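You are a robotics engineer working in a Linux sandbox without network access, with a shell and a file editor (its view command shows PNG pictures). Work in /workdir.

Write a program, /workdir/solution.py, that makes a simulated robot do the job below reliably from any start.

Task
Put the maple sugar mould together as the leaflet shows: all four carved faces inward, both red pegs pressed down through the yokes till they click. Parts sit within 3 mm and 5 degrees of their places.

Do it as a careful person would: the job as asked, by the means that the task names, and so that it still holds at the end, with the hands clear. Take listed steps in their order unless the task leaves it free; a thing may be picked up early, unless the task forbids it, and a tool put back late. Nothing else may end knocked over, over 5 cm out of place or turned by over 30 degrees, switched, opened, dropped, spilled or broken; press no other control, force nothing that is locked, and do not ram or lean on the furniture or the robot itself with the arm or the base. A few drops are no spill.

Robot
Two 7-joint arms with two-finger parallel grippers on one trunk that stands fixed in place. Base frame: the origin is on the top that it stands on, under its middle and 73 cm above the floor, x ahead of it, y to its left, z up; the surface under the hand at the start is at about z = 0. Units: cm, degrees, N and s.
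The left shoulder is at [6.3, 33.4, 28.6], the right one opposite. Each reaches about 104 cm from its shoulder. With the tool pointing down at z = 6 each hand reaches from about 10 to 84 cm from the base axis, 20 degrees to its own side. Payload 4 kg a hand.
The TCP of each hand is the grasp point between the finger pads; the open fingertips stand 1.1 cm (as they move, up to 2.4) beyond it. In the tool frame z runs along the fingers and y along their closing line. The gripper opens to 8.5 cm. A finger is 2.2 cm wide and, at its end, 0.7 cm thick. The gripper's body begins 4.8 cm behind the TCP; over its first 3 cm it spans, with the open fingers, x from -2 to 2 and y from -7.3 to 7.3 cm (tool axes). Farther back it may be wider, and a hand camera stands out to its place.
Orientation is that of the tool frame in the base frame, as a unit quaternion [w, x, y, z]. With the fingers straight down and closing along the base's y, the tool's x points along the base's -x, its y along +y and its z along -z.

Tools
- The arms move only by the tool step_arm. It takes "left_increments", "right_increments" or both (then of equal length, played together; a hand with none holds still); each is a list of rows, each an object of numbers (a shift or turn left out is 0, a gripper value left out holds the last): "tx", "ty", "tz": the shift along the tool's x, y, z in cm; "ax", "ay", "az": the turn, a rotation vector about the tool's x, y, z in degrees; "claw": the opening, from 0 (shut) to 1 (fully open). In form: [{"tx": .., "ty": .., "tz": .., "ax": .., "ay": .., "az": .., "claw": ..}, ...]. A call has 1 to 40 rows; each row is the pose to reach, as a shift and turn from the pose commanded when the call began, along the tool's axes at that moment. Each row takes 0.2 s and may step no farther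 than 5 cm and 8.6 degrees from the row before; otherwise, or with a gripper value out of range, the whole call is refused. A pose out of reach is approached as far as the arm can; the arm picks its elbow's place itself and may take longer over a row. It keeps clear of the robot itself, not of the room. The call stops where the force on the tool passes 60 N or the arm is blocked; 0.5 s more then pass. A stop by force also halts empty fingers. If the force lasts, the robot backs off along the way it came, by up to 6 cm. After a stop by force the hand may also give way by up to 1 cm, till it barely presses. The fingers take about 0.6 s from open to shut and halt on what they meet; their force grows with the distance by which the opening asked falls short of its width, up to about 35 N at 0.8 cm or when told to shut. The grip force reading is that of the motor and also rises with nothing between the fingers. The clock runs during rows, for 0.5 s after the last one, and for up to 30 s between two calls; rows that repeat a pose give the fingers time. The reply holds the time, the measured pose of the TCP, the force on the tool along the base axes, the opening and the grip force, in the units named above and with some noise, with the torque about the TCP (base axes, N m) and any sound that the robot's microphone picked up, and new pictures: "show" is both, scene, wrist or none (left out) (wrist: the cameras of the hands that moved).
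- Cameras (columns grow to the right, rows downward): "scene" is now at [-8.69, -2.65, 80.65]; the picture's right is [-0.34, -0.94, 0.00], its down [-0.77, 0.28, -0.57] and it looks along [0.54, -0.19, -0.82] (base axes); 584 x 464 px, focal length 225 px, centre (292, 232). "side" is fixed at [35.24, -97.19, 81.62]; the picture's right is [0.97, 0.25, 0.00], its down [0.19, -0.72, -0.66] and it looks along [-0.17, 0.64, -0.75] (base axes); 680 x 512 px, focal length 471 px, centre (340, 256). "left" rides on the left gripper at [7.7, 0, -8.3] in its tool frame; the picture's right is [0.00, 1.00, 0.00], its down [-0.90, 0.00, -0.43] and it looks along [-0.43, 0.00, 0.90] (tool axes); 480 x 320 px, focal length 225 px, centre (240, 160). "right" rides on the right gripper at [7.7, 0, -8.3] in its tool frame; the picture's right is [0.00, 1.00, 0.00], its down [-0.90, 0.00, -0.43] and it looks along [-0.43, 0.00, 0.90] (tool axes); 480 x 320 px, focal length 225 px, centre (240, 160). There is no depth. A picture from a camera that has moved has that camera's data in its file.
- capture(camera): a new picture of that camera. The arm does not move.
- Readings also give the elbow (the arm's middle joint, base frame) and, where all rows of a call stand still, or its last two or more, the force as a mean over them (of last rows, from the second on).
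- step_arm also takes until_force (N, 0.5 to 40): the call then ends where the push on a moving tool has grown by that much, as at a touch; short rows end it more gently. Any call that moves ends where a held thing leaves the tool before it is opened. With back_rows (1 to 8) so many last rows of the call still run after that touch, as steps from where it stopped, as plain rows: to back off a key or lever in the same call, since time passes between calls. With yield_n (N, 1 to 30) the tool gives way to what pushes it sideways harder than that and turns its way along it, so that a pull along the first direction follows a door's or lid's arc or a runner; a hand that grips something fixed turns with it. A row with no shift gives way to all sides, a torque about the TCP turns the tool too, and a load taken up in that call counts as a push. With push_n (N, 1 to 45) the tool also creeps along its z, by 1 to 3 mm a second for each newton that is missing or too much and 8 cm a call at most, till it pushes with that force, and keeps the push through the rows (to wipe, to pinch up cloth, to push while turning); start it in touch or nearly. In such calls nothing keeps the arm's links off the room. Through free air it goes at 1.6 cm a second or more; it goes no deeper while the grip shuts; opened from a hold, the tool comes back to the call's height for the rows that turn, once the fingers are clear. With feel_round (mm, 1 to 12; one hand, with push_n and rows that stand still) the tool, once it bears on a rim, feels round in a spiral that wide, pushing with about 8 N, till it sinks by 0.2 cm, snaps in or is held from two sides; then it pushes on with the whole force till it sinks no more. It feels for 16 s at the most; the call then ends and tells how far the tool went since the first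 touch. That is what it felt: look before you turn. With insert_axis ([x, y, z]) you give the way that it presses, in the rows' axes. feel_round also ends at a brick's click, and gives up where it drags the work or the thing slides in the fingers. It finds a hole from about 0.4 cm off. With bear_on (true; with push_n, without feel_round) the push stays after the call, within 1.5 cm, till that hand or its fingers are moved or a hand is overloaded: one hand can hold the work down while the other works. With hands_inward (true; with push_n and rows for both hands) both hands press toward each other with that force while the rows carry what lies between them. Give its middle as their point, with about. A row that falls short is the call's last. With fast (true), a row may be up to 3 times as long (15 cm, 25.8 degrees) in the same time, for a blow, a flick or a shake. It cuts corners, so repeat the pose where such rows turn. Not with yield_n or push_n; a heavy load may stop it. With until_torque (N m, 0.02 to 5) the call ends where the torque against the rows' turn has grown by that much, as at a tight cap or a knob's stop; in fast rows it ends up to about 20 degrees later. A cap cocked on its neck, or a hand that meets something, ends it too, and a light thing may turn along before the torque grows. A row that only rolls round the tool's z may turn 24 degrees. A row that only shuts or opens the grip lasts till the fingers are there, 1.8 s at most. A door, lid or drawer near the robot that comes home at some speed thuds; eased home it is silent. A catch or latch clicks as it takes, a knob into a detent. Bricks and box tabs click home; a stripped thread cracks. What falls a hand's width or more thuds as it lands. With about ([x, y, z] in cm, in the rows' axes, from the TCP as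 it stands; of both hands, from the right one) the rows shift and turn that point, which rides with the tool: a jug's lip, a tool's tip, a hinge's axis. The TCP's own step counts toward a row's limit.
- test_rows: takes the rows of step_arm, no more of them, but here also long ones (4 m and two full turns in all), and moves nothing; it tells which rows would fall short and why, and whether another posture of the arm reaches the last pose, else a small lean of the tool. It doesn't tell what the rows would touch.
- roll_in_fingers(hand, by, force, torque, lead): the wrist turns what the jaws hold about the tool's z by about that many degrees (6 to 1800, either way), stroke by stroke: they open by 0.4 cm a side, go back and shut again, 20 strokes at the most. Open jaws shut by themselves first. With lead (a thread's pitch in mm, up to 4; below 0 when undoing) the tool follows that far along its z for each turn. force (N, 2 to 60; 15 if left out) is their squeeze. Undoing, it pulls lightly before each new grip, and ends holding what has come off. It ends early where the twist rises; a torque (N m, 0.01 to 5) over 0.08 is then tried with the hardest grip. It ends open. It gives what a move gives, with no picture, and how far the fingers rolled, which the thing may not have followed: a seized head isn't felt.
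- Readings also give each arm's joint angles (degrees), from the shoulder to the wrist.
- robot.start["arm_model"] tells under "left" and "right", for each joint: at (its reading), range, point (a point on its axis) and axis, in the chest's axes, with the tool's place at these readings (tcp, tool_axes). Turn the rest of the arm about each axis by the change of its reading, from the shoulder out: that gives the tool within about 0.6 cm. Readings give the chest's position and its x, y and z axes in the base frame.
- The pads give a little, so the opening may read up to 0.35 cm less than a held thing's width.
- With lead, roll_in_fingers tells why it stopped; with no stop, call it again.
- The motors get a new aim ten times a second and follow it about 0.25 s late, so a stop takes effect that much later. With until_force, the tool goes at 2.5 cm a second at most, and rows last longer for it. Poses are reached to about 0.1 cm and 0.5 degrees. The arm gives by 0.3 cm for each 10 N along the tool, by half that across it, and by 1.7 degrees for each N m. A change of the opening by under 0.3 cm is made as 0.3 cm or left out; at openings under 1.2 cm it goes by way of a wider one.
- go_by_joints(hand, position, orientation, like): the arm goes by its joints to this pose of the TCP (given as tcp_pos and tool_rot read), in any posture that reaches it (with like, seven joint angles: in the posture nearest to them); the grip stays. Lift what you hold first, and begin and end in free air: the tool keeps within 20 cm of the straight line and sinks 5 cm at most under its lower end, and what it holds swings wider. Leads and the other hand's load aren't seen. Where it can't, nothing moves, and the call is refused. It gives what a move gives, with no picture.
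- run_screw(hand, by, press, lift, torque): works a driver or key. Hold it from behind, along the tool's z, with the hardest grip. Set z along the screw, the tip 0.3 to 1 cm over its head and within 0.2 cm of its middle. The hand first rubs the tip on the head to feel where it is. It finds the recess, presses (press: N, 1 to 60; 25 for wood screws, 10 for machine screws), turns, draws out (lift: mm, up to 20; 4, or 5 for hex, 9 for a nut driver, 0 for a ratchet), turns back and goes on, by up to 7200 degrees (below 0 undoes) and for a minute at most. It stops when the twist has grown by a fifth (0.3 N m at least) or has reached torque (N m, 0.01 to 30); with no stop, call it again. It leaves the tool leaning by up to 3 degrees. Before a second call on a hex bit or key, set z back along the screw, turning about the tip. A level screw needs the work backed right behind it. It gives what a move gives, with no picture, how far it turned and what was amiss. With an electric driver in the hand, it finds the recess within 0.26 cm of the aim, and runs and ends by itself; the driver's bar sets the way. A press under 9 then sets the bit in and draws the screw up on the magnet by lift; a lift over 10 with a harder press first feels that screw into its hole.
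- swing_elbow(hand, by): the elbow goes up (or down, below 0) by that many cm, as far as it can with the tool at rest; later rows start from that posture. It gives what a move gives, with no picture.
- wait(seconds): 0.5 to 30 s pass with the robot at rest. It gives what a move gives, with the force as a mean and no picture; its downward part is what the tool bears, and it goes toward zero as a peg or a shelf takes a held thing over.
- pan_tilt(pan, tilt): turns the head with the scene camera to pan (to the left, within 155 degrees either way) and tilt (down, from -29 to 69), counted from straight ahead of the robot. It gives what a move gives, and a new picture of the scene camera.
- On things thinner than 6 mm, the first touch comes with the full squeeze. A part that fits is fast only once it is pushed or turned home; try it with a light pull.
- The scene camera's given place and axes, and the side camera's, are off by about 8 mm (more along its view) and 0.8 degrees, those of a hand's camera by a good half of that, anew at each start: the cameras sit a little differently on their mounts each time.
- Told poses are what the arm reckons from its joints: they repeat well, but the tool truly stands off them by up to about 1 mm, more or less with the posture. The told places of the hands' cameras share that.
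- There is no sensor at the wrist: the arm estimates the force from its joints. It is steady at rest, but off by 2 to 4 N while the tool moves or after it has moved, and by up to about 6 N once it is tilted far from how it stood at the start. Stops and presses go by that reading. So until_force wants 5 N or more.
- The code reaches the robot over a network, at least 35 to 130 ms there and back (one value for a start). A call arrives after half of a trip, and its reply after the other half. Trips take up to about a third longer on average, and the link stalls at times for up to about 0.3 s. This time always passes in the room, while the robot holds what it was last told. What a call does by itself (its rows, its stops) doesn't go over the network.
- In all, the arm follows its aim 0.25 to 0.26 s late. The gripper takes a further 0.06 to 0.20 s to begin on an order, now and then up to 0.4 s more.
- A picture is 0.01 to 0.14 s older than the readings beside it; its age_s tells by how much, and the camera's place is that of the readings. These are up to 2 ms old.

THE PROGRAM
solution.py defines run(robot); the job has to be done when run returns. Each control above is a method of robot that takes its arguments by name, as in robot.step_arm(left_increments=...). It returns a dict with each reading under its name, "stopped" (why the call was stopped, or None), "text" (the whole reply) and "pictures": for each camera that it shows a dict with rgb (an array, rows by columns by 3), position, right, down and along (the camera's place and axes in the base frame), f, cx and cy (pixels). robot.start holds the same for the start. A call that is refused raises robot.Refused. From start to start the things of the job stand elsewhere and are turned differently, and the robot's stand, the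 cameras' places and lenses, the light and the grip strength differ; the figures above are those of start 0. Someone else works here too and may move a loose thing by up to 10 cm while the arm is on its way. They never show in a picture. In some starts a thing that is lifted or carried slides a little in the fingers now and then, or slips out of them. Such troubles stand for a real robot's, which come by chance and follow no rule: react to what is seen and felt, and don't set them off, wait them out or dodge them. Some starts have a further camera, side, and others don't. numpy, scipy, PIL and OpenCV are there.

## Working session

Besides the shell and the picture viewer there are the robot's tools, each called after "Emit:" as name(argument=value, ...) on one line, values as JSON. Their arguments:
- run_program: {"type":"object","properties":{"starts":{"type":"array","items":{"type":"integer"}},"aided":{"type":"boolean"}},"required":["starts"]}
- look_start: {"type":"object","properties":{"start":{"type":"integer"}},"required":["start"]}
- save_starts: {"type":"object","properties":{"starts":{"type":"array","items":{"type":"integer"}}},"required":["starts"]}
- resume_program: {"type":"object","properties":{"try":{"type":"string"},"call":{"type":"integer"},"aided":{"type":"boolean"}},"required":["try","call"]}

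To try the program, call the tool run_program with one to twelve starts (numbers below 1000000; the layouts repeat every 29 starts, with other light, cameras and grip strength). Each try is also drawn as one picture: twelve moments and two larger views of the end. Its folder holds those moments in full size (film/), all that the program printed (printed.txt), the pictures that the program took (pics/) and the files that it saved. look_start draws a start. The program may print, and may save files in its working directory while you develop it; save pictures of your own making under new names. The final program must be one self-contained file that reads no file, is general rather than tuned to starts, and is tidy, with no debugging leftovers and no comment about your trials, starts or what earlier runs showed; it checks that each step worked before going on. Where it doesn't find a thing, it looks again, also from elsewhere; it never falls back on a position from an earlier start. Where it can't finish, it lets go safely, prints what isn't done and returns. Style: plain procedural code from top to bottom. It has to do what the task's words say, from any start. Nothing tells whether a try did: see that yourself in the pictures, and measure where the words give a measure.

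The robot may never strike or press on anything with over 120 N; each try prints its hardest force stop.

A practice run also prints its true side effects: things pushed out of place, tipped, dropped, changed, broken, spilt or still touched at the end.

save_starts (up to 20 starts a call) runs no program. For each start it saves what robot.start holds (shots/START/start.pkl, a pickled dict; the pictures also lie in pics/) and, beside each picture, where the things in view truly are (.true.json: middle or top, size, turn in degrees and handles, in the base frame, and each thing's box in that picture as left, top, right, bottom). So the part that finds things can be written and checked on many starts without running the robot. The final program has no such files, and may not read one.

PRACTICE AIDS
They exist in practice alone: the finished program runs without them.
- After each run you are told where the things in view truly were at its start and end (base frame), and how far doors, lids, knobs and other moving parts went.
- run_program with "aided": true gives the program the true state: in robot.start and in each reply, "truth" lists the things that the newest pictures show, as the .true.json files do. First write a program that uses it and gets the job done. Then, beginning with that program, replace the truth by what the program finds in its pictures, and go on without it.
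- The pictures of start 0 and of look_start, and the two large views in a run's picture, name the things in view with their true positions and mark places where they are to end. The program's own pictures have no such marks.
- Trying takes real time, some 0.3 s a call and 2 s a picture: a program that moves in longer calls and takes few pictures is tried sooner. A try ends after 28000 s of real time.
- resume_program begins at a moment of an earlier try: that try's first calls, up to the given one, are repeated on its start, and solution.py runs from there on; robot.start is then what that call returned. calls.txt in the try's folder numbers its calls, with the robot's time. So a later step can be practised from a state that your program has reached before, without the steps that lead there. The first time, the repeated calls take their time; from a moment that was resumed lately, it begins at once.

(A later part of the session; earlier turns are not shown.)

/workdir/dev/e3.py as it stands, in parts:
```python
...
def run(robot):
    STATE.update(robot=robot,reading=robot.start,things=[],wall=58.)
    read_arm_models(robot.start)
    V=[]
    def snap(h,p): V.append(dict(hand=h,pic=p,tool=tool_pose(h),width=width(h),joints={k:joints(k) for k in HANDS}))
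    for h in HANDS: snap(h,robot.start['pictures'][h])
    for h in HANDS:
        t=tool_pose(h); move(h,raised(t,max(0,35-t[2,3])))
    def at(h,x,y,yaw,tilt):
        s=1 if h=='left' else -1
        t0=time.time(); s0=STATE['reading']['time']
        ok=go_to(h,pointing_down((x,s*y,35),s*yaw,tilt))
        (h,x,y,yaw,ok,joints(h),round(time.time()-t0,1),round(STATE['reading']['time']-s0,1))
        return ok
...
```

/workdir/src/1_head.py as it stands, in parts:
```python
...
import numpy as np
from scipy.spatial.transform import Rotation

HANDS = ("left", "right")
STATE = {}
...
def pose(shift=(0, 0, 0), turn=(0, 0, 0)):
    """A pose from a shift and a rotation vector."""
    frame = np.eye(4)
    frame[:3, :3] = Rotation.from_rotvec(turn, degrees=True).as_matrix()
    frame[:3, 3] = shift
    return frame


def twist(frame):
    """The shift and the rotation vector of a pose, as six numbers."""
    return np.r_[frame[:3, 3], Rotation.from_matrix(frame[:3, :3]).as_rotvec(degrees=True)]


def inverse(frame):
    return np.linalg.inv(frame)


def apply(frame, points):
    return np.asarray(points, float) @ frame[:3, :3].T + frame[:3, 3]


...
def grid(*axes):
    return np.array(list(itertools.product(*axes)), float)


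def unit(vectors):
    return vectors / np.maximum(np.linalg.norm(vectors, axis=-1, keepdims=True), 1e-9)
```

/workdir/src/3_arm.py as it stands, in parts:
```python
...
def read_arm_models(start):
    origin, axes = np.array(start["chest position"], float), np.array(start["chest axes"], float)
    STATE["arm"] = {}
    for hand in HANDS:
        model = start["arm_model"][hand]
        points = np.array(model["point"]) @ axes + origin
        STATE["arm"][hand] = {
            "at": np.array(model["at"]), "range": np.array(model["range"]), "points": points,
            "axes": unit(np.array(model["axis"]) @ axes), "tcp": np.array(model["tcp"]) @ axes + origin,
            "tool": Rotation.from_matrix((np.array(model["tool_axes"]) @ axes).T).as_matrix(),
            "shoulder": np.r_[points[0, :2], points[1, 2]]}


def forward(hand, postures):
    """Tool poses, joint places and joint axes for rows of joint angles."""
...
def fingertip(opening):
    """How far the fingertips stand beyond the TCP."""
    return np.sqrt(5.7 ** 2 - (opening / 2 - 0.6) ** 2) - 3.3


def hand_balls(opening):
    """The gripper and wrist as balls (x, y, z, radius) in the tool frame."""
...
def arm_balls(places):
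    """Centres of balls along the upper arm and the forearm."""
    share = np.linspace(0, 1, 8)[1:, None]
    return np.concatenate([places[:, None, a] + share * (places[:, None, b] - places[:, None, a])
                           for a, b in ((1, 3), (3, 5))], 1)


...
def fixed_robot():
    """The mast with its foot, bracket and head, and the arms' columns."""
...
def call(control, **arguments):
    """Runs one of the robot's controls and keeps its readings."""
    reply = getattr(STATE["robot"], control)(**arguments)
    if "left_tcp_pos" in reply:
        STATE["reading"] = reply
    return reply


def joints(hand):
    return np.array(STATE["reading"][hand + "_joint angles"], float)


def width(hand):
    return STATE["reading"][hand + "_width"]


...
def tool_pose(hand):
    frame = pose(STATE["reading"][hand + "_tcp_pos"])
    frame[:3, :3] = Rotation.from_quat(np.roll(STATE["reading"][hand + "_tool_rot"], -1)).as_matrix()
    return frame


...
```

View /workdir/dev/m2.png

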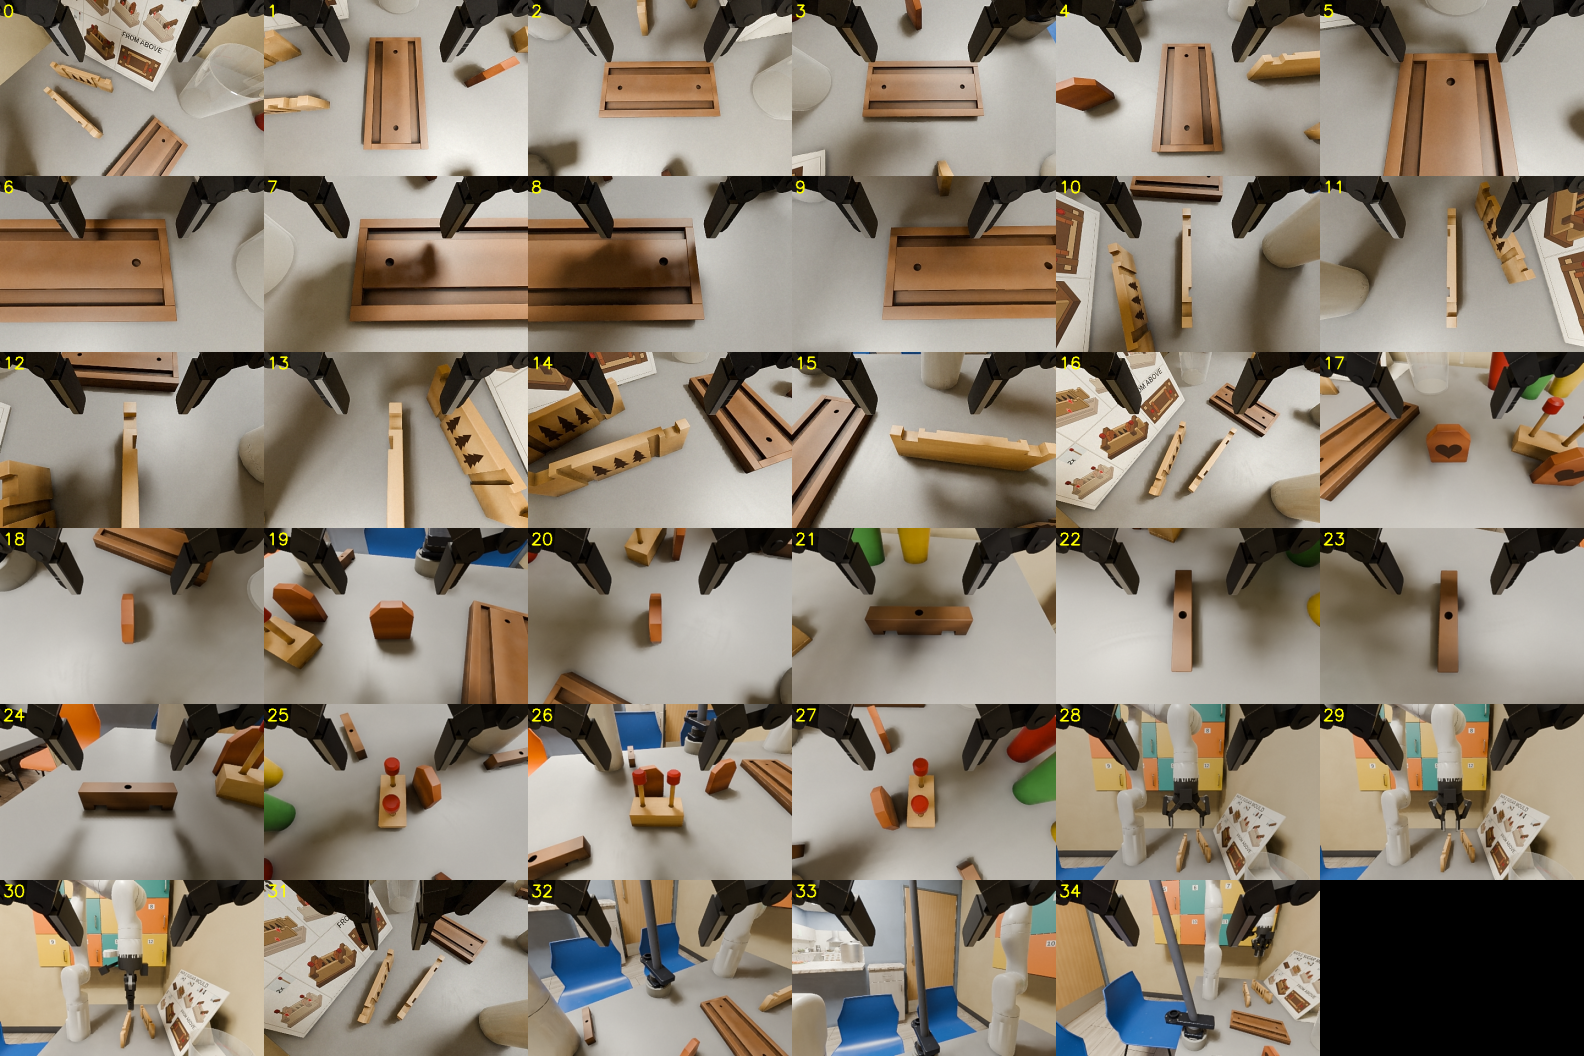

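```bash
cd /workdir && cat > src/2_shapes.py <<'E'
# ---------------------------------------------------------------- shapes
# Each shape stands on its own z = 0. Carved faces look along their own -y.

def box(x, y, z):
    """A convex solid is a list of planes: outward normal and distance."""
    return np.c_[np.r_[np.eye(3), -np.eye(3)], [x[1], y[1], z[1], -x[0], -y[0], -z[0]]]


def loop(corners):
    corners = [tuple(corner) for corner in corners]
    return list(zip(corners, corners[1:] + corners[:1]))


def oblong(x, y, z):
    return loop([(x[0], y[0], z), (x[1], y[0], z), (x[1], y[1], z), (x[0], y[1], z)])


def around(count):
    angles = np.arange(count) * 2 * np.pi / count
    return np.c_[np.cos(angles), np.sin(angles), np.zeros(count)]


def ring(centre, radius):
    count = 16 if radius < 2 else 48
    return loop(centre + around(count) * radius * (1 + 3.3 / count ** 2))


def cone(low, high, low_radius, high_radius):
    slope = (high_radius - low_radius) / (high - low)
    walls = np.c_[around(12)[:, :2], np.full(12, -slope), np.full(12, 0.96 * (low_radius - slope * low))]
    return np.r_[walls, [[0, 0, 1, high], [0, 0, -1, -low]]]


def is_hidden(points, eye, solids):
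    """Tells for each point whether a solid stands between it and the eye."""
    height = np.einsum("nk,spk->nsp", points, solids[..., :3]) - solids[..., 3] + 0.02
    climb = np.einsum("nk,spk->nsp", eye - points, solids[..., :3]) + 1e-9
    share = -height / climb
    return (np.where(climb < 0, share, 0).max(axis=2) < np.where(climb > 0, share, 1).min(axis=2)).any(axis=1)


def is_inside(points, solids, depth=0.0):
    return (np.einsum("nk,spk->nsp", points, solids[..., :3]) < solids[..., 3] - depth).all(axis=2).any(axis=1)


def along_edges(edges, spacing):
    """Points on edges, with each one's direction and the number of its edge."""
    points, ways, numbers = [], [], []
    for number, (first, second) in enumerate(np.array(edges, float)):
        count = max(1, int(np.linalg.norm(second - first) / spacing))
        points.append(first + np.arange(1, count + 1)[:, None] / (count + 1) * (second - first))
        ways.append(np.tile(unit(second - first), (count, 1)))
        numbers.append(np.full(count, number))
    return np.concatenate(points), np.concatenate(ways), np.concatenate(numbers)


def shape(size, edges, solids, cones=(), bulk=None, spacing=0.2):
    size = np.array(size, float)
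    solids = list(solids) + [cone(*numbers) for numbers in cones]
    planes = max(map(len, solids))
    solids = np.array([np.resize(solid, (planes, 4)) for solid in solids])
    body = grid(*(np.linspace(-1, 1, int(length / 1.2) + 2) * length / 2 for length in size)) + [0, 0, size[2] / 2]
    skin = along_edges(edges, 1.0)[0]
    return {"size": size, "edges": along_edges(edges, spacing), "solids": solids, "cones": cones,
            "skin": np.r_[skin, body[is_inside(body, solids, -0.01)]],
            "bulk": bulk or [(pose((0, 0, size[2] / 2)), size / 2, 0)]}


def base_shape():
    edges = oblong((-11, 11), (-5.5, 5.5), 2.2) + oblong((-11, 11), (-5.5, 5.5), 0)
    solids = [box((-11, 11), (-5.5, 5.5), (0, 1.4)), box((-11, 11), (-2.6, 2.6), (0, 2.2))]
    for s in (1, -1):
        edges += ring((7.5 * s, 0, 2.2), 0.44)
        edges += oblong((-10.05, 10.05), (2.6 * s, 4.2 * s), 2.2) + oblong((-10.05, 10.05), (2.6 * s, 4.2 * s), 1.4)
        solids += [box((-11, 11), sorted((4.2 * s, 5.5 * s)), (0, 2.2)),
                   box(sorted((10.05 * s, 11 * s)), (-5.5, 5.5), (0, 2.2))]
    return shape((22, 11, 2.2), edges, solids, spacing=0.3)


def side_shape():
    half_top = [(6.45, 0.75), (6.45, -0.75), (5.75, -0.75), (5.75, -0.25), (4.25, -0.25), (4.25, -0.75)]
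    edges = loop([(x, y, 6.6) for x, y in half_top] + [(-x, y, 6.6) for x, y in half_top[::-1]])
    edges += oblong((-10, 10), (-0.75, 0.75), 0)
    solids = [box((-4.25, 4.25), (-0.75, 0.75), (0, 6.6)), box((-6.45, 6.45), (-0.25, 0.75), (0, 6.6))]
    for s in (1, -1):
        edges += oblong((8.55 * s, 10 * s), (-0.75, 0.75), 6.6) + oblong((6.45 * s, 8.55 * s), (-0.75, 0.75), 5.6)
        edges += [((x * s, y, low), (x * s, y, 6.6))
                  for x, low in ((10, 0.3), (8.55, 5.6), (6.45, 5.6)) for y in (0.75, -0.75)]
        edges += [((x * s, -0.75, 0.3), (x * s, -0.75, 6.6)) for x in (4.25, 5.75)]
        solids += [box(sorted((a * s, b * s)), (-0.75, 0.75), (0, top))
                   for a, b, top in ((5.75, 6.45, 6.6), (5.75, 10, 5.6), (8.55, 10, 6.6))]
    return shape((20, 1.5, 6.6), edges, solids)


def end_shape():
    outline = [(-3.1, 0), (-3.1, 5.8), (-1.4, 7.8), (1.4, 7.8), (3.1, 5.8), (3.1, 0)]
    edges = [edge for y in (0.7, -0.7) for edge in loop([(x, y, z) for x, z in outline])]
    edges += [((x, -0.7, z), (x, 0.7, z)) for x, z in outline]
    slope = unit(np.array([2.0, 0, 1.7]))
    slopes = [[s * slope[0], 0, slope[2], slope @ (3.1, 0, 5.8)] for s in (1, -1)]
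    return shape((6.2, 1.4, 7.8), edges, [np.r_[box((-3.1, 3.1), (-0.7, 0.7), (0, 7.8)), slopes]])


def yoke_shape():
    half = [(5.6, 3), (5.6, 0), (4.2, 0), (4.2, 1), (2.6, 1), (2.6, 0)]
    outline = half + [(-x, z) for x, z in half[::-1]]
    edges = [edge for y in (1, -1) for edge in loop([(x, y, z) for x, z in outline])]
    edges += [((x, -1, z), (x, 1, z)) for x, z in outline] + ring((0, 0, 3), 0.44) + ring((0, 0, 0), 0.44)
    solids = [box(x, (-1, 1), (low, 3))
              for x, low in (((-5.6, 5.6), 1), ((-2.6, 2.6), 0), ((4.2, 5.6), 0), ((-5.6, -4.2), 0))]
    return shape((11.2, 2, 3), edges, solids)


def peg_shape():
    edges = ring((0, 0, 9.5), 0.8) + ring((0, 0, 9.3), 1.0) + ring((0, 0, 7.7), 1.0) + ring((0, 0, 0), 0.4)
    bulk = [(pose((0, 0, 8.6)), np.array([0, 0, 0.9]), 1.0), (pose((0, 0, 3.85)), np.array([0, 0, 3.85]), 0.4)]
    return shape((2, 2, 9.5), edges, [], [(0, 7.7, 0.4, 0.4), (7.7, 9.3, 1.0, 1.0)], bulk)


def block_shape():
    edges = oblong((-4.5, 4.5), (-2.2, 2.2), 3.2) + oblong((-4.5, 4.5), (-2.2, 2.2), 0)
    edges += [((x, y, 0), (x, y, 3.2)) for x in (-4.5, 4.5) for y in (-2.2, 2.2)]
    return shape((9, 4.4, 3.2), edges, [box((-4.5, 4.5), (-2.2, 2.2), (0, 3.2))], spacing=0.3)


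def vessel_shape(height, foot, rim, handle=0.0):
    bulk = [(pose((0, 0, height / 2)), np.array([0, 0, height / 2]), rim + handle)]
    edges = ring((0, 0, height), rim) + ring((0, 0, 0), foot)
    return shape((2 * rim, 2 * rim, height), edges, [], [(0, height, foot, rim)], bulk, 0.5)


def leaflet_shape():
    """A sheet that faces its own -y and leans back on a stand."""
    lean = pose((0, -9.6, 0), (-LEAFLET_LEAN, 0, 0))
    length = 26.5 / np.cos(np.radians(LEAFLET_LEAN))
    edges = loop(apply(lean, [(-21, 0, 0), (21, 0, 0), (21, 0, length), (-21, 0, length)]))
    sheet = box((-21, 21), (0, 0.3), (0, length)) * [1, 1, 1, -1] @ inverse(lean) * [1, 1, 1, -1]
    bulk = [(lean @ pose((0, 5, length / 2)), np.array([21, 5, length / 2]), 0),
            (pose((0, 5, 10)), np.array([21.0, 5, 10]), 0)]
    return shape((42, 19.3, 26.5), edges, [sheet], bulk=bulk, spacing=1.0)


LEAFLET_LEAN = 25.0
SHAPES = {"base": base_shape(), "side": side_shape(), "end": end_shape(), "yoke": yoke_shape(),
          "peg": peg_shape(), "block": block_shape(), "tumbler": vessel_shape(10.5, 2.7, 3.6),
          "pitcher": vessel_shape(19, 5.0, 6.2, 1.5), "leaflet": leaflet_shape()}


E
cat > src/4_vision.py <<'E'


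# ---------------------------------------------------------------- pictures

def camera_pose(picture):
    frame = pose(picture["position"])
    frame[:3, :3] = Rotation.from_matrix(np.c_[picture["right"], picture["down"], picture["along"]]).as_matrix()
    return frame


def eye(view):
    """The pose of a view's camera, with the corrections that the fits have found."""
    return view["told"] @ view["jitter"] @ STATE["askew"][view["hand"]]


def view_tool(view):
    return view["told"] @ view["jitter"] @ inverse(STATE["mount"][view["hand"]])


def project(view, points):
    """The pixels and the depths of points."""
    local = apply(inverse(eye(view)), points)
    depth = local[..., 2]
    return local[..., :2] / np.maximum(depth, 0.5)[..., None] * view["f"] + view["centre"], depth


def read_at(image, pixels):
    height, length = image.shape[:2]
    return image[np.clip(np.rint(pixels[..., 1]), 0, height - 1).astype(int),
                 np.clip(np.rint(pixels[..., 0]), 0, length - 1).astype(int)]


def robot_cover(view):
    """For each pixel, the depth from which the robot or the picture's border hides things."""
    height, length = view["image"].shape[:2]
    balls = []
    for hand in HANDS:
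        tools, places, _ = forward(hand, joints(hand))
        balls += [np.r_[centre, 6.0] for centre in arm_balls(places)[0, :-2 if hand == view["hand"] else None]]
        if hand != view["hand"]:
            own = hand_balls(width(hand))
            balls += list(np.c_[apply(tools[0], own[:, :3]), own[:, 3] + 0.5])
    for frame, half, radius in fixed_robot():
        spread = grid(*(np.linspace(-reach, reach, int(reach / 1.5) + 1) for reach in half))
        balls += [np.r_[centre, radius + 0.5] for centre in apply(frame, spread)]
    balls = np.array(balls)
    centres = apply(inverse(eye(view)), balls[:, :3])
    rays = (grid(np.arange(1.5, height, 4), np.arange(1.5, length, 4))[:, ::-1] - view["centre"]) / view["f"]
    rays = unit(np.c_[rays, np.ones(len(rays))])
    far = rays @ centres.T
    hits = (far > 0) & ((centres ** 2).sum(axis=1) - far ** 2 < balls[:, 3] ** 2)
    cover = np.where(hits, far * rays[:, 2:], 999).min(axis=1).astype(np.float32).reshape(-1, length // 4)
    cover = cv2.resize(cover, (length, height), interpolation=cv2.INTER_NEAREST)
    half, tip = view["opening"] / 2, fingertip(view["opening"])
    knuckle = np.interp(view["opening"], (0, 3.4, 8.5), (4.8, 5.6, 6.1))
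    pad = np.r_[grid((-1.1, 1.1), (half, half + 0.8), [tip]), grid((-1.1, 1.1), (half, half + 1.5), (tip - 0.6, tip - 4))]
    link = np.r_[grid((-1.4, 1.4), (half + 0.4, half + 2.6), [tip - 4]), grid((-2, 2), (0, knuckle + 2), [-6.5])]
    for part in (pad, link, grid((-2, 2), (-4.5, 4.5), (-4.6, -7))):
        for mirror in (1, -1):
            pixels = project(view, apply(view_tool(view), part * [1, mirror, 1]))[0]
            cv2.fillConvexPoly(cover, cv2.convexHull(np.rint(pixels).astype(np.int32)), 0)
    cover[[0, -1]], cover[:, [0, -1]] = 0, 0
    return cv2.erode(cover, np.ones((9, 9)))


def edge_field(image):
    """The edges' strength and direction at each pixel, as a complex number of twice the gradient's angle."""
    slope = cv2.Sobel(image, -1, 1, 0, scale=0.125) + 1j * cv2.Sobel(image, -1, 0, 1, scale=0.125)
    doubled = (slope ** 2).sum(axis=2)
    strongest = cv2.dilate(np.abs(doubled).astype(np.float32), np.ones((3, 3)))
    doubled = doubled / (strongest + 30)
    return np.dstack([doubled.real, doubled.imag]).astype(np.float32)


def make_view(hand, picture):
    image = cv2.GaussianBlur(picture["rgb"].astype(np.float32), (0, 0), 0.5)
    view = {"hand": hand, "told": camera_pose(picture), "jitter": np.eye(4), "image": image, "f": picture["f"],
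            "centre": np.array([picture["cx"], picture["cy"]]) - 0.5, "opening": width(hand),
            "field": edge_field(image)}
    view["cover"] = robot_cover(view)
    return view


def look(hand):
    return make_view(hand, call("capture", camera=hand)["pictures"][hand])


def pose_in(view, thing):
    """Where a thing was when a picture was taken."""
    if not thing["hand"]:
        return thing["pose"]
    return (view_tool(view) if thing["hand"] == view["hand"] else tool_pose(thing["hand"])) @ thing["held"]


def is_in_sight(view, points, things):
    """Tells which points neither the robot nor any of these things hides."""
    pixels, depth = project(view, points)
    seen = (depth > 2) & (read_at(view["cover"], pixels) > depth)
    origin = eye(view)[:3, 3]
    for thing in things:
        if thing["kind"] == "pitcher" or not seen.any():
            continue
        form, back = SHAPES[thing["kind"]], inverse(pose_in(view, thing))
        local, start = apply(back, points), apply(back, origin)
        miss = np.linalg.norm(np.cross([0, 0, form["size"][2] / 2] - start, unit(local - start)), axis=1)
        near = seen & (miss < np.linalg.norm(form["size"]) / 2)
        seen[near] = ~is_hidden(local[near], start, form["solids"])
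    return seen


def outline(view, kind, frame):
    """A shape's edge points, with the flanks of its round parts as this view has them."""
    form = SHAPES[kind]
    if not form["cones"]:
        return form["edges"]
    start, flanks = apply(inverse(frame), eye(view)[:3, 3]), []
    for low, high, low_radius, high_radius in form["cones"]:
        radius = low_radius + (high_radius - low_radius) * (start[2] - low) / (high - low)
        if radius < 0.95 * np.hypot(*start[:2]):
            for angle in np.arctan2(start[1], start[0]) + np.arccos(radius / np.hypot(*start[:2])) * np.array([1, -1]):
                out = np.array([np.cos(angle), np.sin(angle), 0])
                flanks.append((out * low_radius + [0, 0, low], out * high_radius + [0, 0, high]))
    if not flanks:
        return form["edges"]
    points, ways, numbers = along_edges(flanks, form["size"][0] / 10)
    return [np.concatenate(pair) for pair in zip(form["edges"], (points, ways, -1 - numbers))]


def edge_normals(view, points, ways):
    """The pixels of edge points, and the edges' normals in the picture."""
    pixels = project(view, points)[0]
    across = unit(project(view, points + 0.01 * ways)[0] - pixels)[..., ::-1] * [-1, 1]
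    return pixels, across


def clear_edges(view, thing):
    """A thing's edge points that the view shows with no other edge close beside them."""
    frame = pose_in(view, thing)
    points, ways, numbers = outline(view, thing["kind"], frame)
    others = [other for other in STATE["things"] if other is not thing]
    seen = is_in_sight(view, apply(frame, points), [thing] + others)
    points, ways, numbers = points[seen], ways[seen], numbers[seen]
    pixels, across = edge_normals(view, apply(frame, points), ways @ frame[:3, :3].T)
    first, second = cKDTree(pixels).query_pairs(5, output_type="ndarray").T
    apart = np.abs(((pixels[first] - pixels[second]) * across[first]).sum(axis=1))
    crowded = (np.abs((across[first] * across[second]).sum(axis=1)) > 0.95) & (apart > 0.3) & (apart < 2.5)
    trust = np.ones(len(points))
    trust[np.r_[first[crowded], second[crowded]]] = 0.1
    return points, ways, trust


def measure_edges(view, pixels, across, reach):
    """How far the picture's edges lie from the expected ones, in pixels, and how distinct they are."""
    steps = np.arange(-reach - 1, reach + 1.01, 0.5)
    spots = pixels[:, None] + steps[:, None] * across[:, None]
    along = (across[:, ::-1] * [-1, 1])[:, None]
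    profile = sum(cv2.remap(view["image"], (spots + shift * along).astype(np.float32), None, cv2.INTER_CUBIC)
                  for shift in (-1, 0, 1)) / 3
    slope = np.linalg.norm(profile[:, 2:] - profile[:, :-2], axis=2)
    peaks = (slope[:, 1:-1] >= slope[:, 2:]) & (slope[:, 1:-1] >= slope[:, :-2])
    merit = peaks * np.minimum(slope[:, 1:-1], 40) * np.exp(-(steps[2:-2] / reach) ** 2)
    best, rows = merit.argmax(axis=1), np.arange(len(pixels))
    before, peak, after = (slope[rows, best + k] for k in range(3))
    offset = steps[best + 2] + np.clip(0.25 * (before - after) / np.minimum(before - 2 * peak + after, -1e-6), -0.5, 0.5)
    return offset, (merit.max(axis=1) > 0) * np.clip((peak - 5) / 20, 0, 1)


# ---------------------------------------------------------------- fitting shapes to pictures

STANDING = (2, 2, 0.005, 0.02, 0.02, 15)
JITTER = np.array([0.04, 0.04, 0.04, 0.05, 0.05, 0.05])
ASKEW = np.array([0.4, 0.4, 0.4, 0.5, 0.5, 0.5])


def fit(views, movers, reaches=(4, 3, 2, 1.5, 1.5), calibrate=False):
    """Moves things, and the cameras a little, till their edges lie on those of the pictures.

    movers holds pairs of a thing and how far it may be off in shift and turn: along the base's axes for a thing
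    that stands, along the tool's for a held one. Each thing gets its "match", the share of its edges that were met,
    and the "count" of edge points in sight.
    """
    keys = ["held" if thing["hand"] else "pose" for thing, _ in movers]
    starts = [thing[key] for (thing, _), key in zip(movers, keys)]
    pivots = [np.eye(4) if key == "held" else pose(start[:3, 3]) for start, key in zip(starts, keys)]
    spread = np.concatenate([np.tile(ASKEW * (1 if calibrate else 1e-4), 2), np.tile(JITTER, len(views))]
                            + [sigma for _, sigma in movers])
    values = np.concatenate([twist(STATE["askew"][hand]) for hand in HANDS] + [twist(view["jitter"]) for view in views]
                            + [np.zeros(6 * len(movers))])
    expected = np.r_[values[:12] * (not calibrate), np.zeros(len(values) - 12)]
    first_mover = 2 + len(views)
    for index, reach in enumerate(reaches):
        if index % 3 == 0:
            edges = [[clear_edges(view, thing) for thing, _ in movers] for view in views]
        matrix, pull = np.diag(spread ** -2.0), (expected - values) / spread ** 2
        tally = np.zeros((len(movers), 2))
        for (v, view), (m, (thing, _)) in itertools.product(enumerate(views), enumerate(movers)):
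            points, ways, trust = edges[v][m]
            if len(points) < 8:
                continue
            frame, camera = pose_in(view, thing), eye(view)
            points = apply(frame, points)
            pixels, across = edge_normals(view, points, ways @ frame[:3, :3].T)
            offset, strength = measure_edges(view, pixels, across, reach)
            weight = trust * strength / (1 + (4 * offset / reach) ** 2)
            tally[m] += (trust * np.minimum(2 * strength, 1))[np.abs(offset) < 0.8].sum(), trust.sum()
            local = apply(inverse(camera), points)
            slope = np.c_[across, -(across * local[:, :2]).sum(axis=1) / local[:, 2]] * view["f"] / local[:, 2:]
            by_camera = -np.c_[slope, np.radians(np.cross(local, slope))]
            pivot = inverse(camera) @ frame @ inverse(thing[keys[m]]) @ pivots[m]
            slope = slope @ pivot[:3, :3]
            by_thing = np.c_[slope, np.radians(np.cross(apply(inverse(pivot), local), slope))]
            jacobian = np.c_[by_camera, by_camera * (thing["hand"] != view["hand"]), by_thing]
            slots = (6 * np.array([HANDS.index(view["hand"]), 2 + v, first_mover + m])[:, None] + np.arange(6)).ravel()
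            matrix[np.ix_(slots, slots)] += jacobian.T @ (jacobian * weight[:, None])
            pull[slots] += jacobian.T @ (weight * offset)
        values = values + np.linalg.solve(matrix, pull)
        changes = [pose(row[:3], row[3:]) for row in values.reshape(-1, 6)]
        if calibrate:
            STATE["askew"] = dict(zip(HANDS, changes))
        for view, change in zip(views, changes[2:]):
            view["jitter"] = change
        for m, (thing, _) in enumerate(movers):
            thing[keys[m]] = pivots[m] @ changes[first_mover + m] @ inverse(pivots[m]) @ starts[m]
            thing["match"], thing["count"] = tally[m, 0] / (tally[m, 1] + 5), tally[m, 1]
E
sed -i 's/^from scipy.spatial.transform import Rotation/from scipy.spatial import cKDTree\nfrom scipy.spatial.transform import Rotation/' src/1_head.py
cat > dev/off.py <<'E'
import pickle,numpy as np,sys,glob,json,cv2,time,types
np.set_printoptions(precision=3,suppress=True,linewidth=170)
S=types.ModuleType('S')
import os
src=''.join(open(f).read() for f in sorted(glob.glob('/workdir/src/*.py')))
open('/tmp/S_cat.py','w').write(src)
exec(compile(src,'/tmp/S_cat.py','exec'),S.__dict__)
KIND={'mould base':'base','mould side':'side','mould end':'end','notched yoke':'yoke','locking peg':'peg','peg block':'block','plastic tumbler':'tumbler','water pitcher':'pitcher','leaflet':'leaflet'}
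def truth(n):
    out={}
    for f in glob.glob(f'/workdir/shots/{n%29}/pics/*.true.json'):
        for t in json.load(open(f))['things']:
            if t['name'] in KIND: out[(t['name'],tuple(t['centre']))]=t
    return [thing_of(t) for t in out.values()]
def thing_of(t):
    k=KIND[t['name']]
    return dict(kind=k,hand=None,held=None,pose=S.pose((*t['centre'][:2],t['foot_top_z'][0]),(0,0,t['yaw']+(90 if k=='yoke' else 0))))
def load(n):
    V,st=pickle.load(open(glob.glob(f'/workdir/runs/00[5-9]_start{n}/survey.pkl')[0],'rb'))
    S.STATE.clear();S.STATE.update(things=[],wall=58.,askew={h:np.eye(4) for h in S.HANDS},mount={})
    S.read_arm_models(st)
    for h in S.HANDS:
        t=np.mean([S.twist(S.inverse(v['tool'])@S.camera_pose(v['pic'])) for v in V if v['hand']==h],0); S.STATE['mount'][h]=S.pose(t[:3],t[3:])
    views=[]
    for v in V:
        S.STATE['reading']={**{h+'_joint angles':v['joints'][h] for h in S.HANDS},**{h+'_width':v['width'] for h in S.HANDS}}
        views.append(S.make_view(v['hand'],v['pic']))
    return views
def draw(view,things,sc=2,cover=True):
    im=np.clip(view['image'],0,255).astype(np.uint8)[:,:,::-1].copy()
    if cover: im[view['cover']<900]=im[view['cover']<900]*.6+np.array([100,0,0])
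    im=cv2.resize(im,None,fx=sc,fy=sc,interpolation=cv2.INTER_CUBIC)
    for t in things:
        p,w,tr=S.clear_edges(view,t)
        if len(p)==0: continue
        u=S.project(view,S.apply(S.pose_in(view,t),p))[0]
        for a,b in zip(u,tr):
            x,y=((a+.5)*sc-.5).round().astype(int); 
            if sc>3: cv2.circle(im,(int(x),int(y)),1,(0,255,0) if b>.5 else (255,255,0),-1)
            else: im[y,x]=(0,255,0) if b>.5 else (255,255,0)
    return im[::-1,::-1]
def sheet(ims,cols,out):
    ims=list(ims)
    while len(ims)%cols: ims.append(ims[0]*0)
    cv2.imwrite(out,np.vstack([np.hstack(ims[i:i+cols]) for i in range(0,len(ims),cols)]))
def show(t): 
    p=t['pose'];return f"{t['kind']}({p[0,3]:.2f},{p[1,3]:.2f},{np.degrees(np.arctan2(p[1,0],p[0,0])):.1f}) m{t.get('match',0):.2f} n{t.get('count',0):.0f}"
E
cat > /tmp/b.py <<'E'
import sys;sys.path.insert(0,'dev')
from off import *
t0=time.time();views=load(25);print(time.time()-t0)
T=truth(25);S.STATE['things']=T
wood=[t for t in T if t['kind'] in('base','side','end','yoke','block')]
t0=time.time()
S.fit(views,[(t,(.05,.05,.005,.02,.02,.5)) for t in wood],(8,8,6,6,4,4),True);print(time.time()-t0)
S.fit(views,[(t,S.STANDING) for t in wood],calibrate=True)
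print([S.twist(S.STATE['askew'][h]) for h in S.HANDS])
for t in T:
    a=show(t); S.fit(views,[(t,S.STANDING)]); print(a,show(t))
sheet([draw(views[i],T) for i in (2,9,10,11,12,16)],2,'dev/m1.png')
E
python3 /tmp/b.py
```

```text
0.9091219902038574
2.104548454284668
[array([-0.022,  0.01 , -0.365, -0.213, -0.256, -0.163]), array([ 0.225, -0.012,  0.801,  0.313, -0.054, -0.196])]
base(33.19,11.45,-93.2) m0.98 n5471 base(33.17,11.45,-93.2) m0.98 n5474
side(14.05,26.43,-99.1) m0.94 n2553 side(14.06,26.43,-99.1) m0.94 n2550
end(34.47,-18.73,-63.3) m0.89 n2257 end(34.47,-18.70,-63.2) m0.89 n2259
yoke(44.26,-28.26,-87.0) m0.96 n2340 yoke(44.25,-28.23,-87.0) m0.95 n2344
side(28.28,39.26,-108.6) m0.89 n2632 side(28.27,39.22,-108.6) m0.89 n2637
end(19.69,-21.56,-53.7) m0.96 n1651 end(19.71,-21.50,-53.8) m0.96 n1650
yoke(26.46,-19.57,96.3) m0.93 n1916 yoke(26.47,-19.52,96.3) m0.93 n1907
peg(36.10,-30.60,91.0) m0.00 n0 peg(36.06,-30.64,77.8) m0.93 n397
peg(36.20,-35.60,91.0) m0.00 n0 peg(36.15,-35.65,80.3) m0.86 n295
tumbler(51.00,-24.00,90.0) m0.00 n0 tumbler(50.97,-24.01,89.1) m0.87 n438
tumbler(54.00,-15.00,90.0) m0.00 n0 tumbler(53.96,-14.96,90.3) m0.88 n476
tumbler(54.00,-33.00,90.0) m0.00 n0 tumbler(53.99,-33.02,89.8) m0.89 n278
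pitcher(51.20,2.90,120.0) m0.00 n0 pitcher(51.12,3.01,120.6) m0.09 n710
block(36.05,-33.19,-89.1) m0.95 n1226 block(36.06,-33.14,-89.1) m0.95 n1223
leaflet(55.90,41.20,-90.0) m0.00 n0 leaflet(55.78,41.09,-90.3) m0.72 n571
```

View /workdir/dev/m1.png

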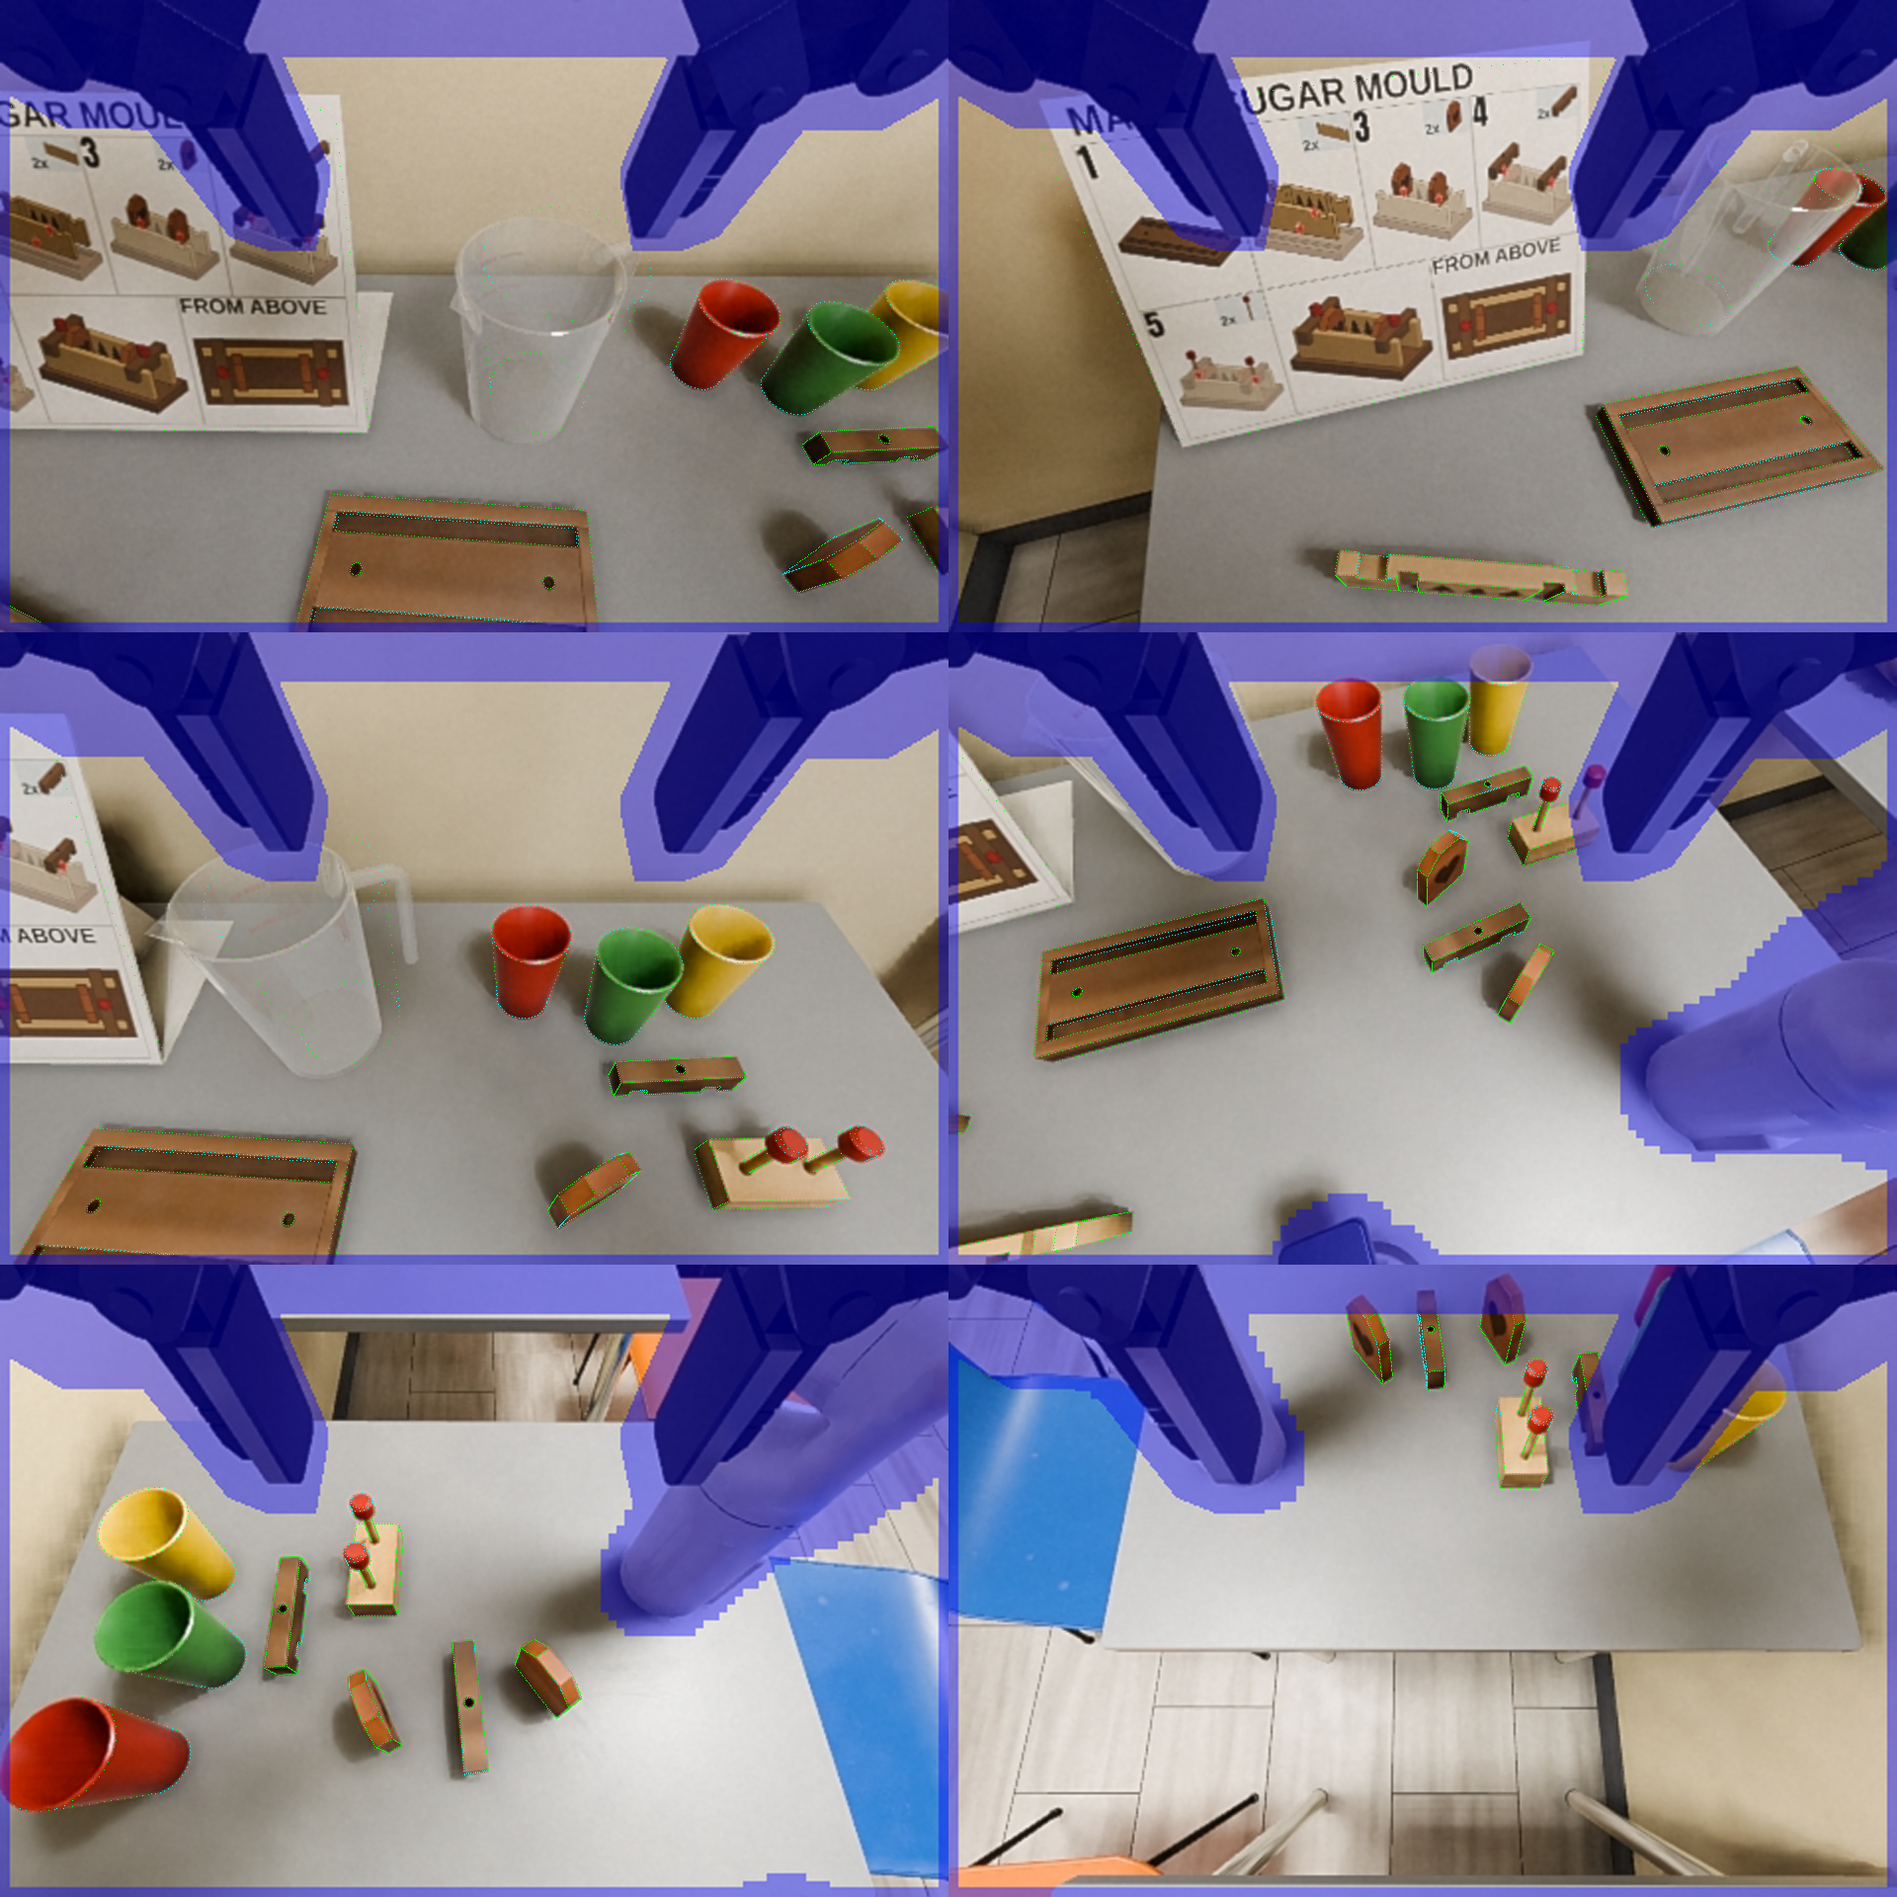

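```bash
cd /workdir && python3 - <<'E'
import re
s=open('src/4_vision.py').read()
s=s.replace("for part in (pad, link, grid((-2, 2), (-4.5, 4.5), (-4.6, -7))):","for part in (pad, link):")
open('src/4_vision.py','w').write(s)
E
cat > /tmp/c.py <<'E'
import sys;sys.path.insert(0,'dev')
from off import *
load(25)
P=pickle.load(open('runs/004_start13/pics.pkl','rb'))
views=[]
S.STATE['askew']={h:np.eye(4) for h in S.HANDS}
for h,p,pos,rot,q in P[:28]:
    o='left' if h=='right' else 'right'
    S.STATE['reading']={h+'_joint angles':q,o+'_joint angles':[0,-20,0,10,0,10,0],'left_width':8.5,'right_width':8.5}
    views.append(S.make_view(h,p))
T=truth(13);S.STATE['things']=T
wood=[t for t in T if t['kind'] in('base','side','end','yoke','block')]
S.fit(views,[(t,(.05,.05,.005,.02,.02,.5)) for t in wood],(12,12,10,8,8,6,6,4,4),True)
S.fit(views,[(t,S.STANDING) for t in wood],calibrate=True)
pegs=[t for t in T if t['kind']=='peg']
S.fit(views,[(t,(1,1,1,2,2,.01)) for t in pegs+wood[:0]])
print([show(t) for t in wood+pegs],[S.twist(t['pose']) for t in pegs])
pickle.dump((views,T,S.STATE['askew']),open('/tmp/c13.pkl','wb'))
def rect(v,t,W,H,y,sc=40):
    X,Z=np.meshgrid(np.arange(-W*sc//2,W*sc//2)/sc,np.arange(H*sc,-sc,-1)/sc)
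    u=S.project(v,S.apply(t['pose'],np.dstack([X,X*0+y,Z])))[0]
    im=cv2.remap(v['image'],u.astype(np.float32),None,cv2.INTER_CUBIC).clip(0,255).astype(np.uint8)[:,:,::-1].copy()
    im[::sc,::4]=255;im[::4,::sc]=255
    return im
near=lambda k,x,y:min([t for t in T if t['kind']==k],key=lambda t:np.hypot(t['pose'][0,3]-x,t['pose'][1,3]-y))
a=np.hstack([rect(views[14],near('side',27.8,34.8),22,8,-.75),rect(views[17],near('end',24.9,-6.2),8,8,-.7),rect(views[19],near('end',24.9,-6.2),8,8,.7)])
def crop(i,t,r=63,sc=6):
    im=draw(views[i],T,sc,False); u=S.project(views[i],S.apply(t['pose'],(0,0,5)))[0]; x,y=((479-u[0])*sc).astype(int),((319-u[1])*sc).astype(int)
    return cv2.copyMakeBorder(im,500,500,500,500,0)[y+500-380:y+500+380,x+500-380:x+500+380]
b=np.hstack([crop(26,near('block',0,0)),crop(25,near('block',0,0))])
cv2.imwrite('dev/m1.png',np.vstack([a,b]))
E
python3 /tmp/c.py
```

```text
['base(26.65,11.25,-12.6) m0.95 n7223', 'side(27.77,34.80,-97.7) m0.95 n3350', 'end(24.88,-6.26,-77.5) m0.84 n1414', 'yoke(35.61,-38.73,102.6) m0.87 n1139', 'side(38.04,39.97,-79.2) m0.87 n3104', 'end(24.30,-22.68,-82.2) m0.81 n1022', 'yoke(3.45,-25.93,-179.3) m0.94 n438', 'block(30.07,-22.08,-102.6) m0.93 n852', 'peg(30.63,-19.65,78.0) m0.75 n338', 'peg(29.58,-24.51,78.0) m0.82 n242'] [array([ 30.634, -19.649,   0.639,  -0.041,   0.352,  78.   ]), array([ 29.583, -24.508,   0.613,  -0.236,  -0.245,  78.   ])]
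```

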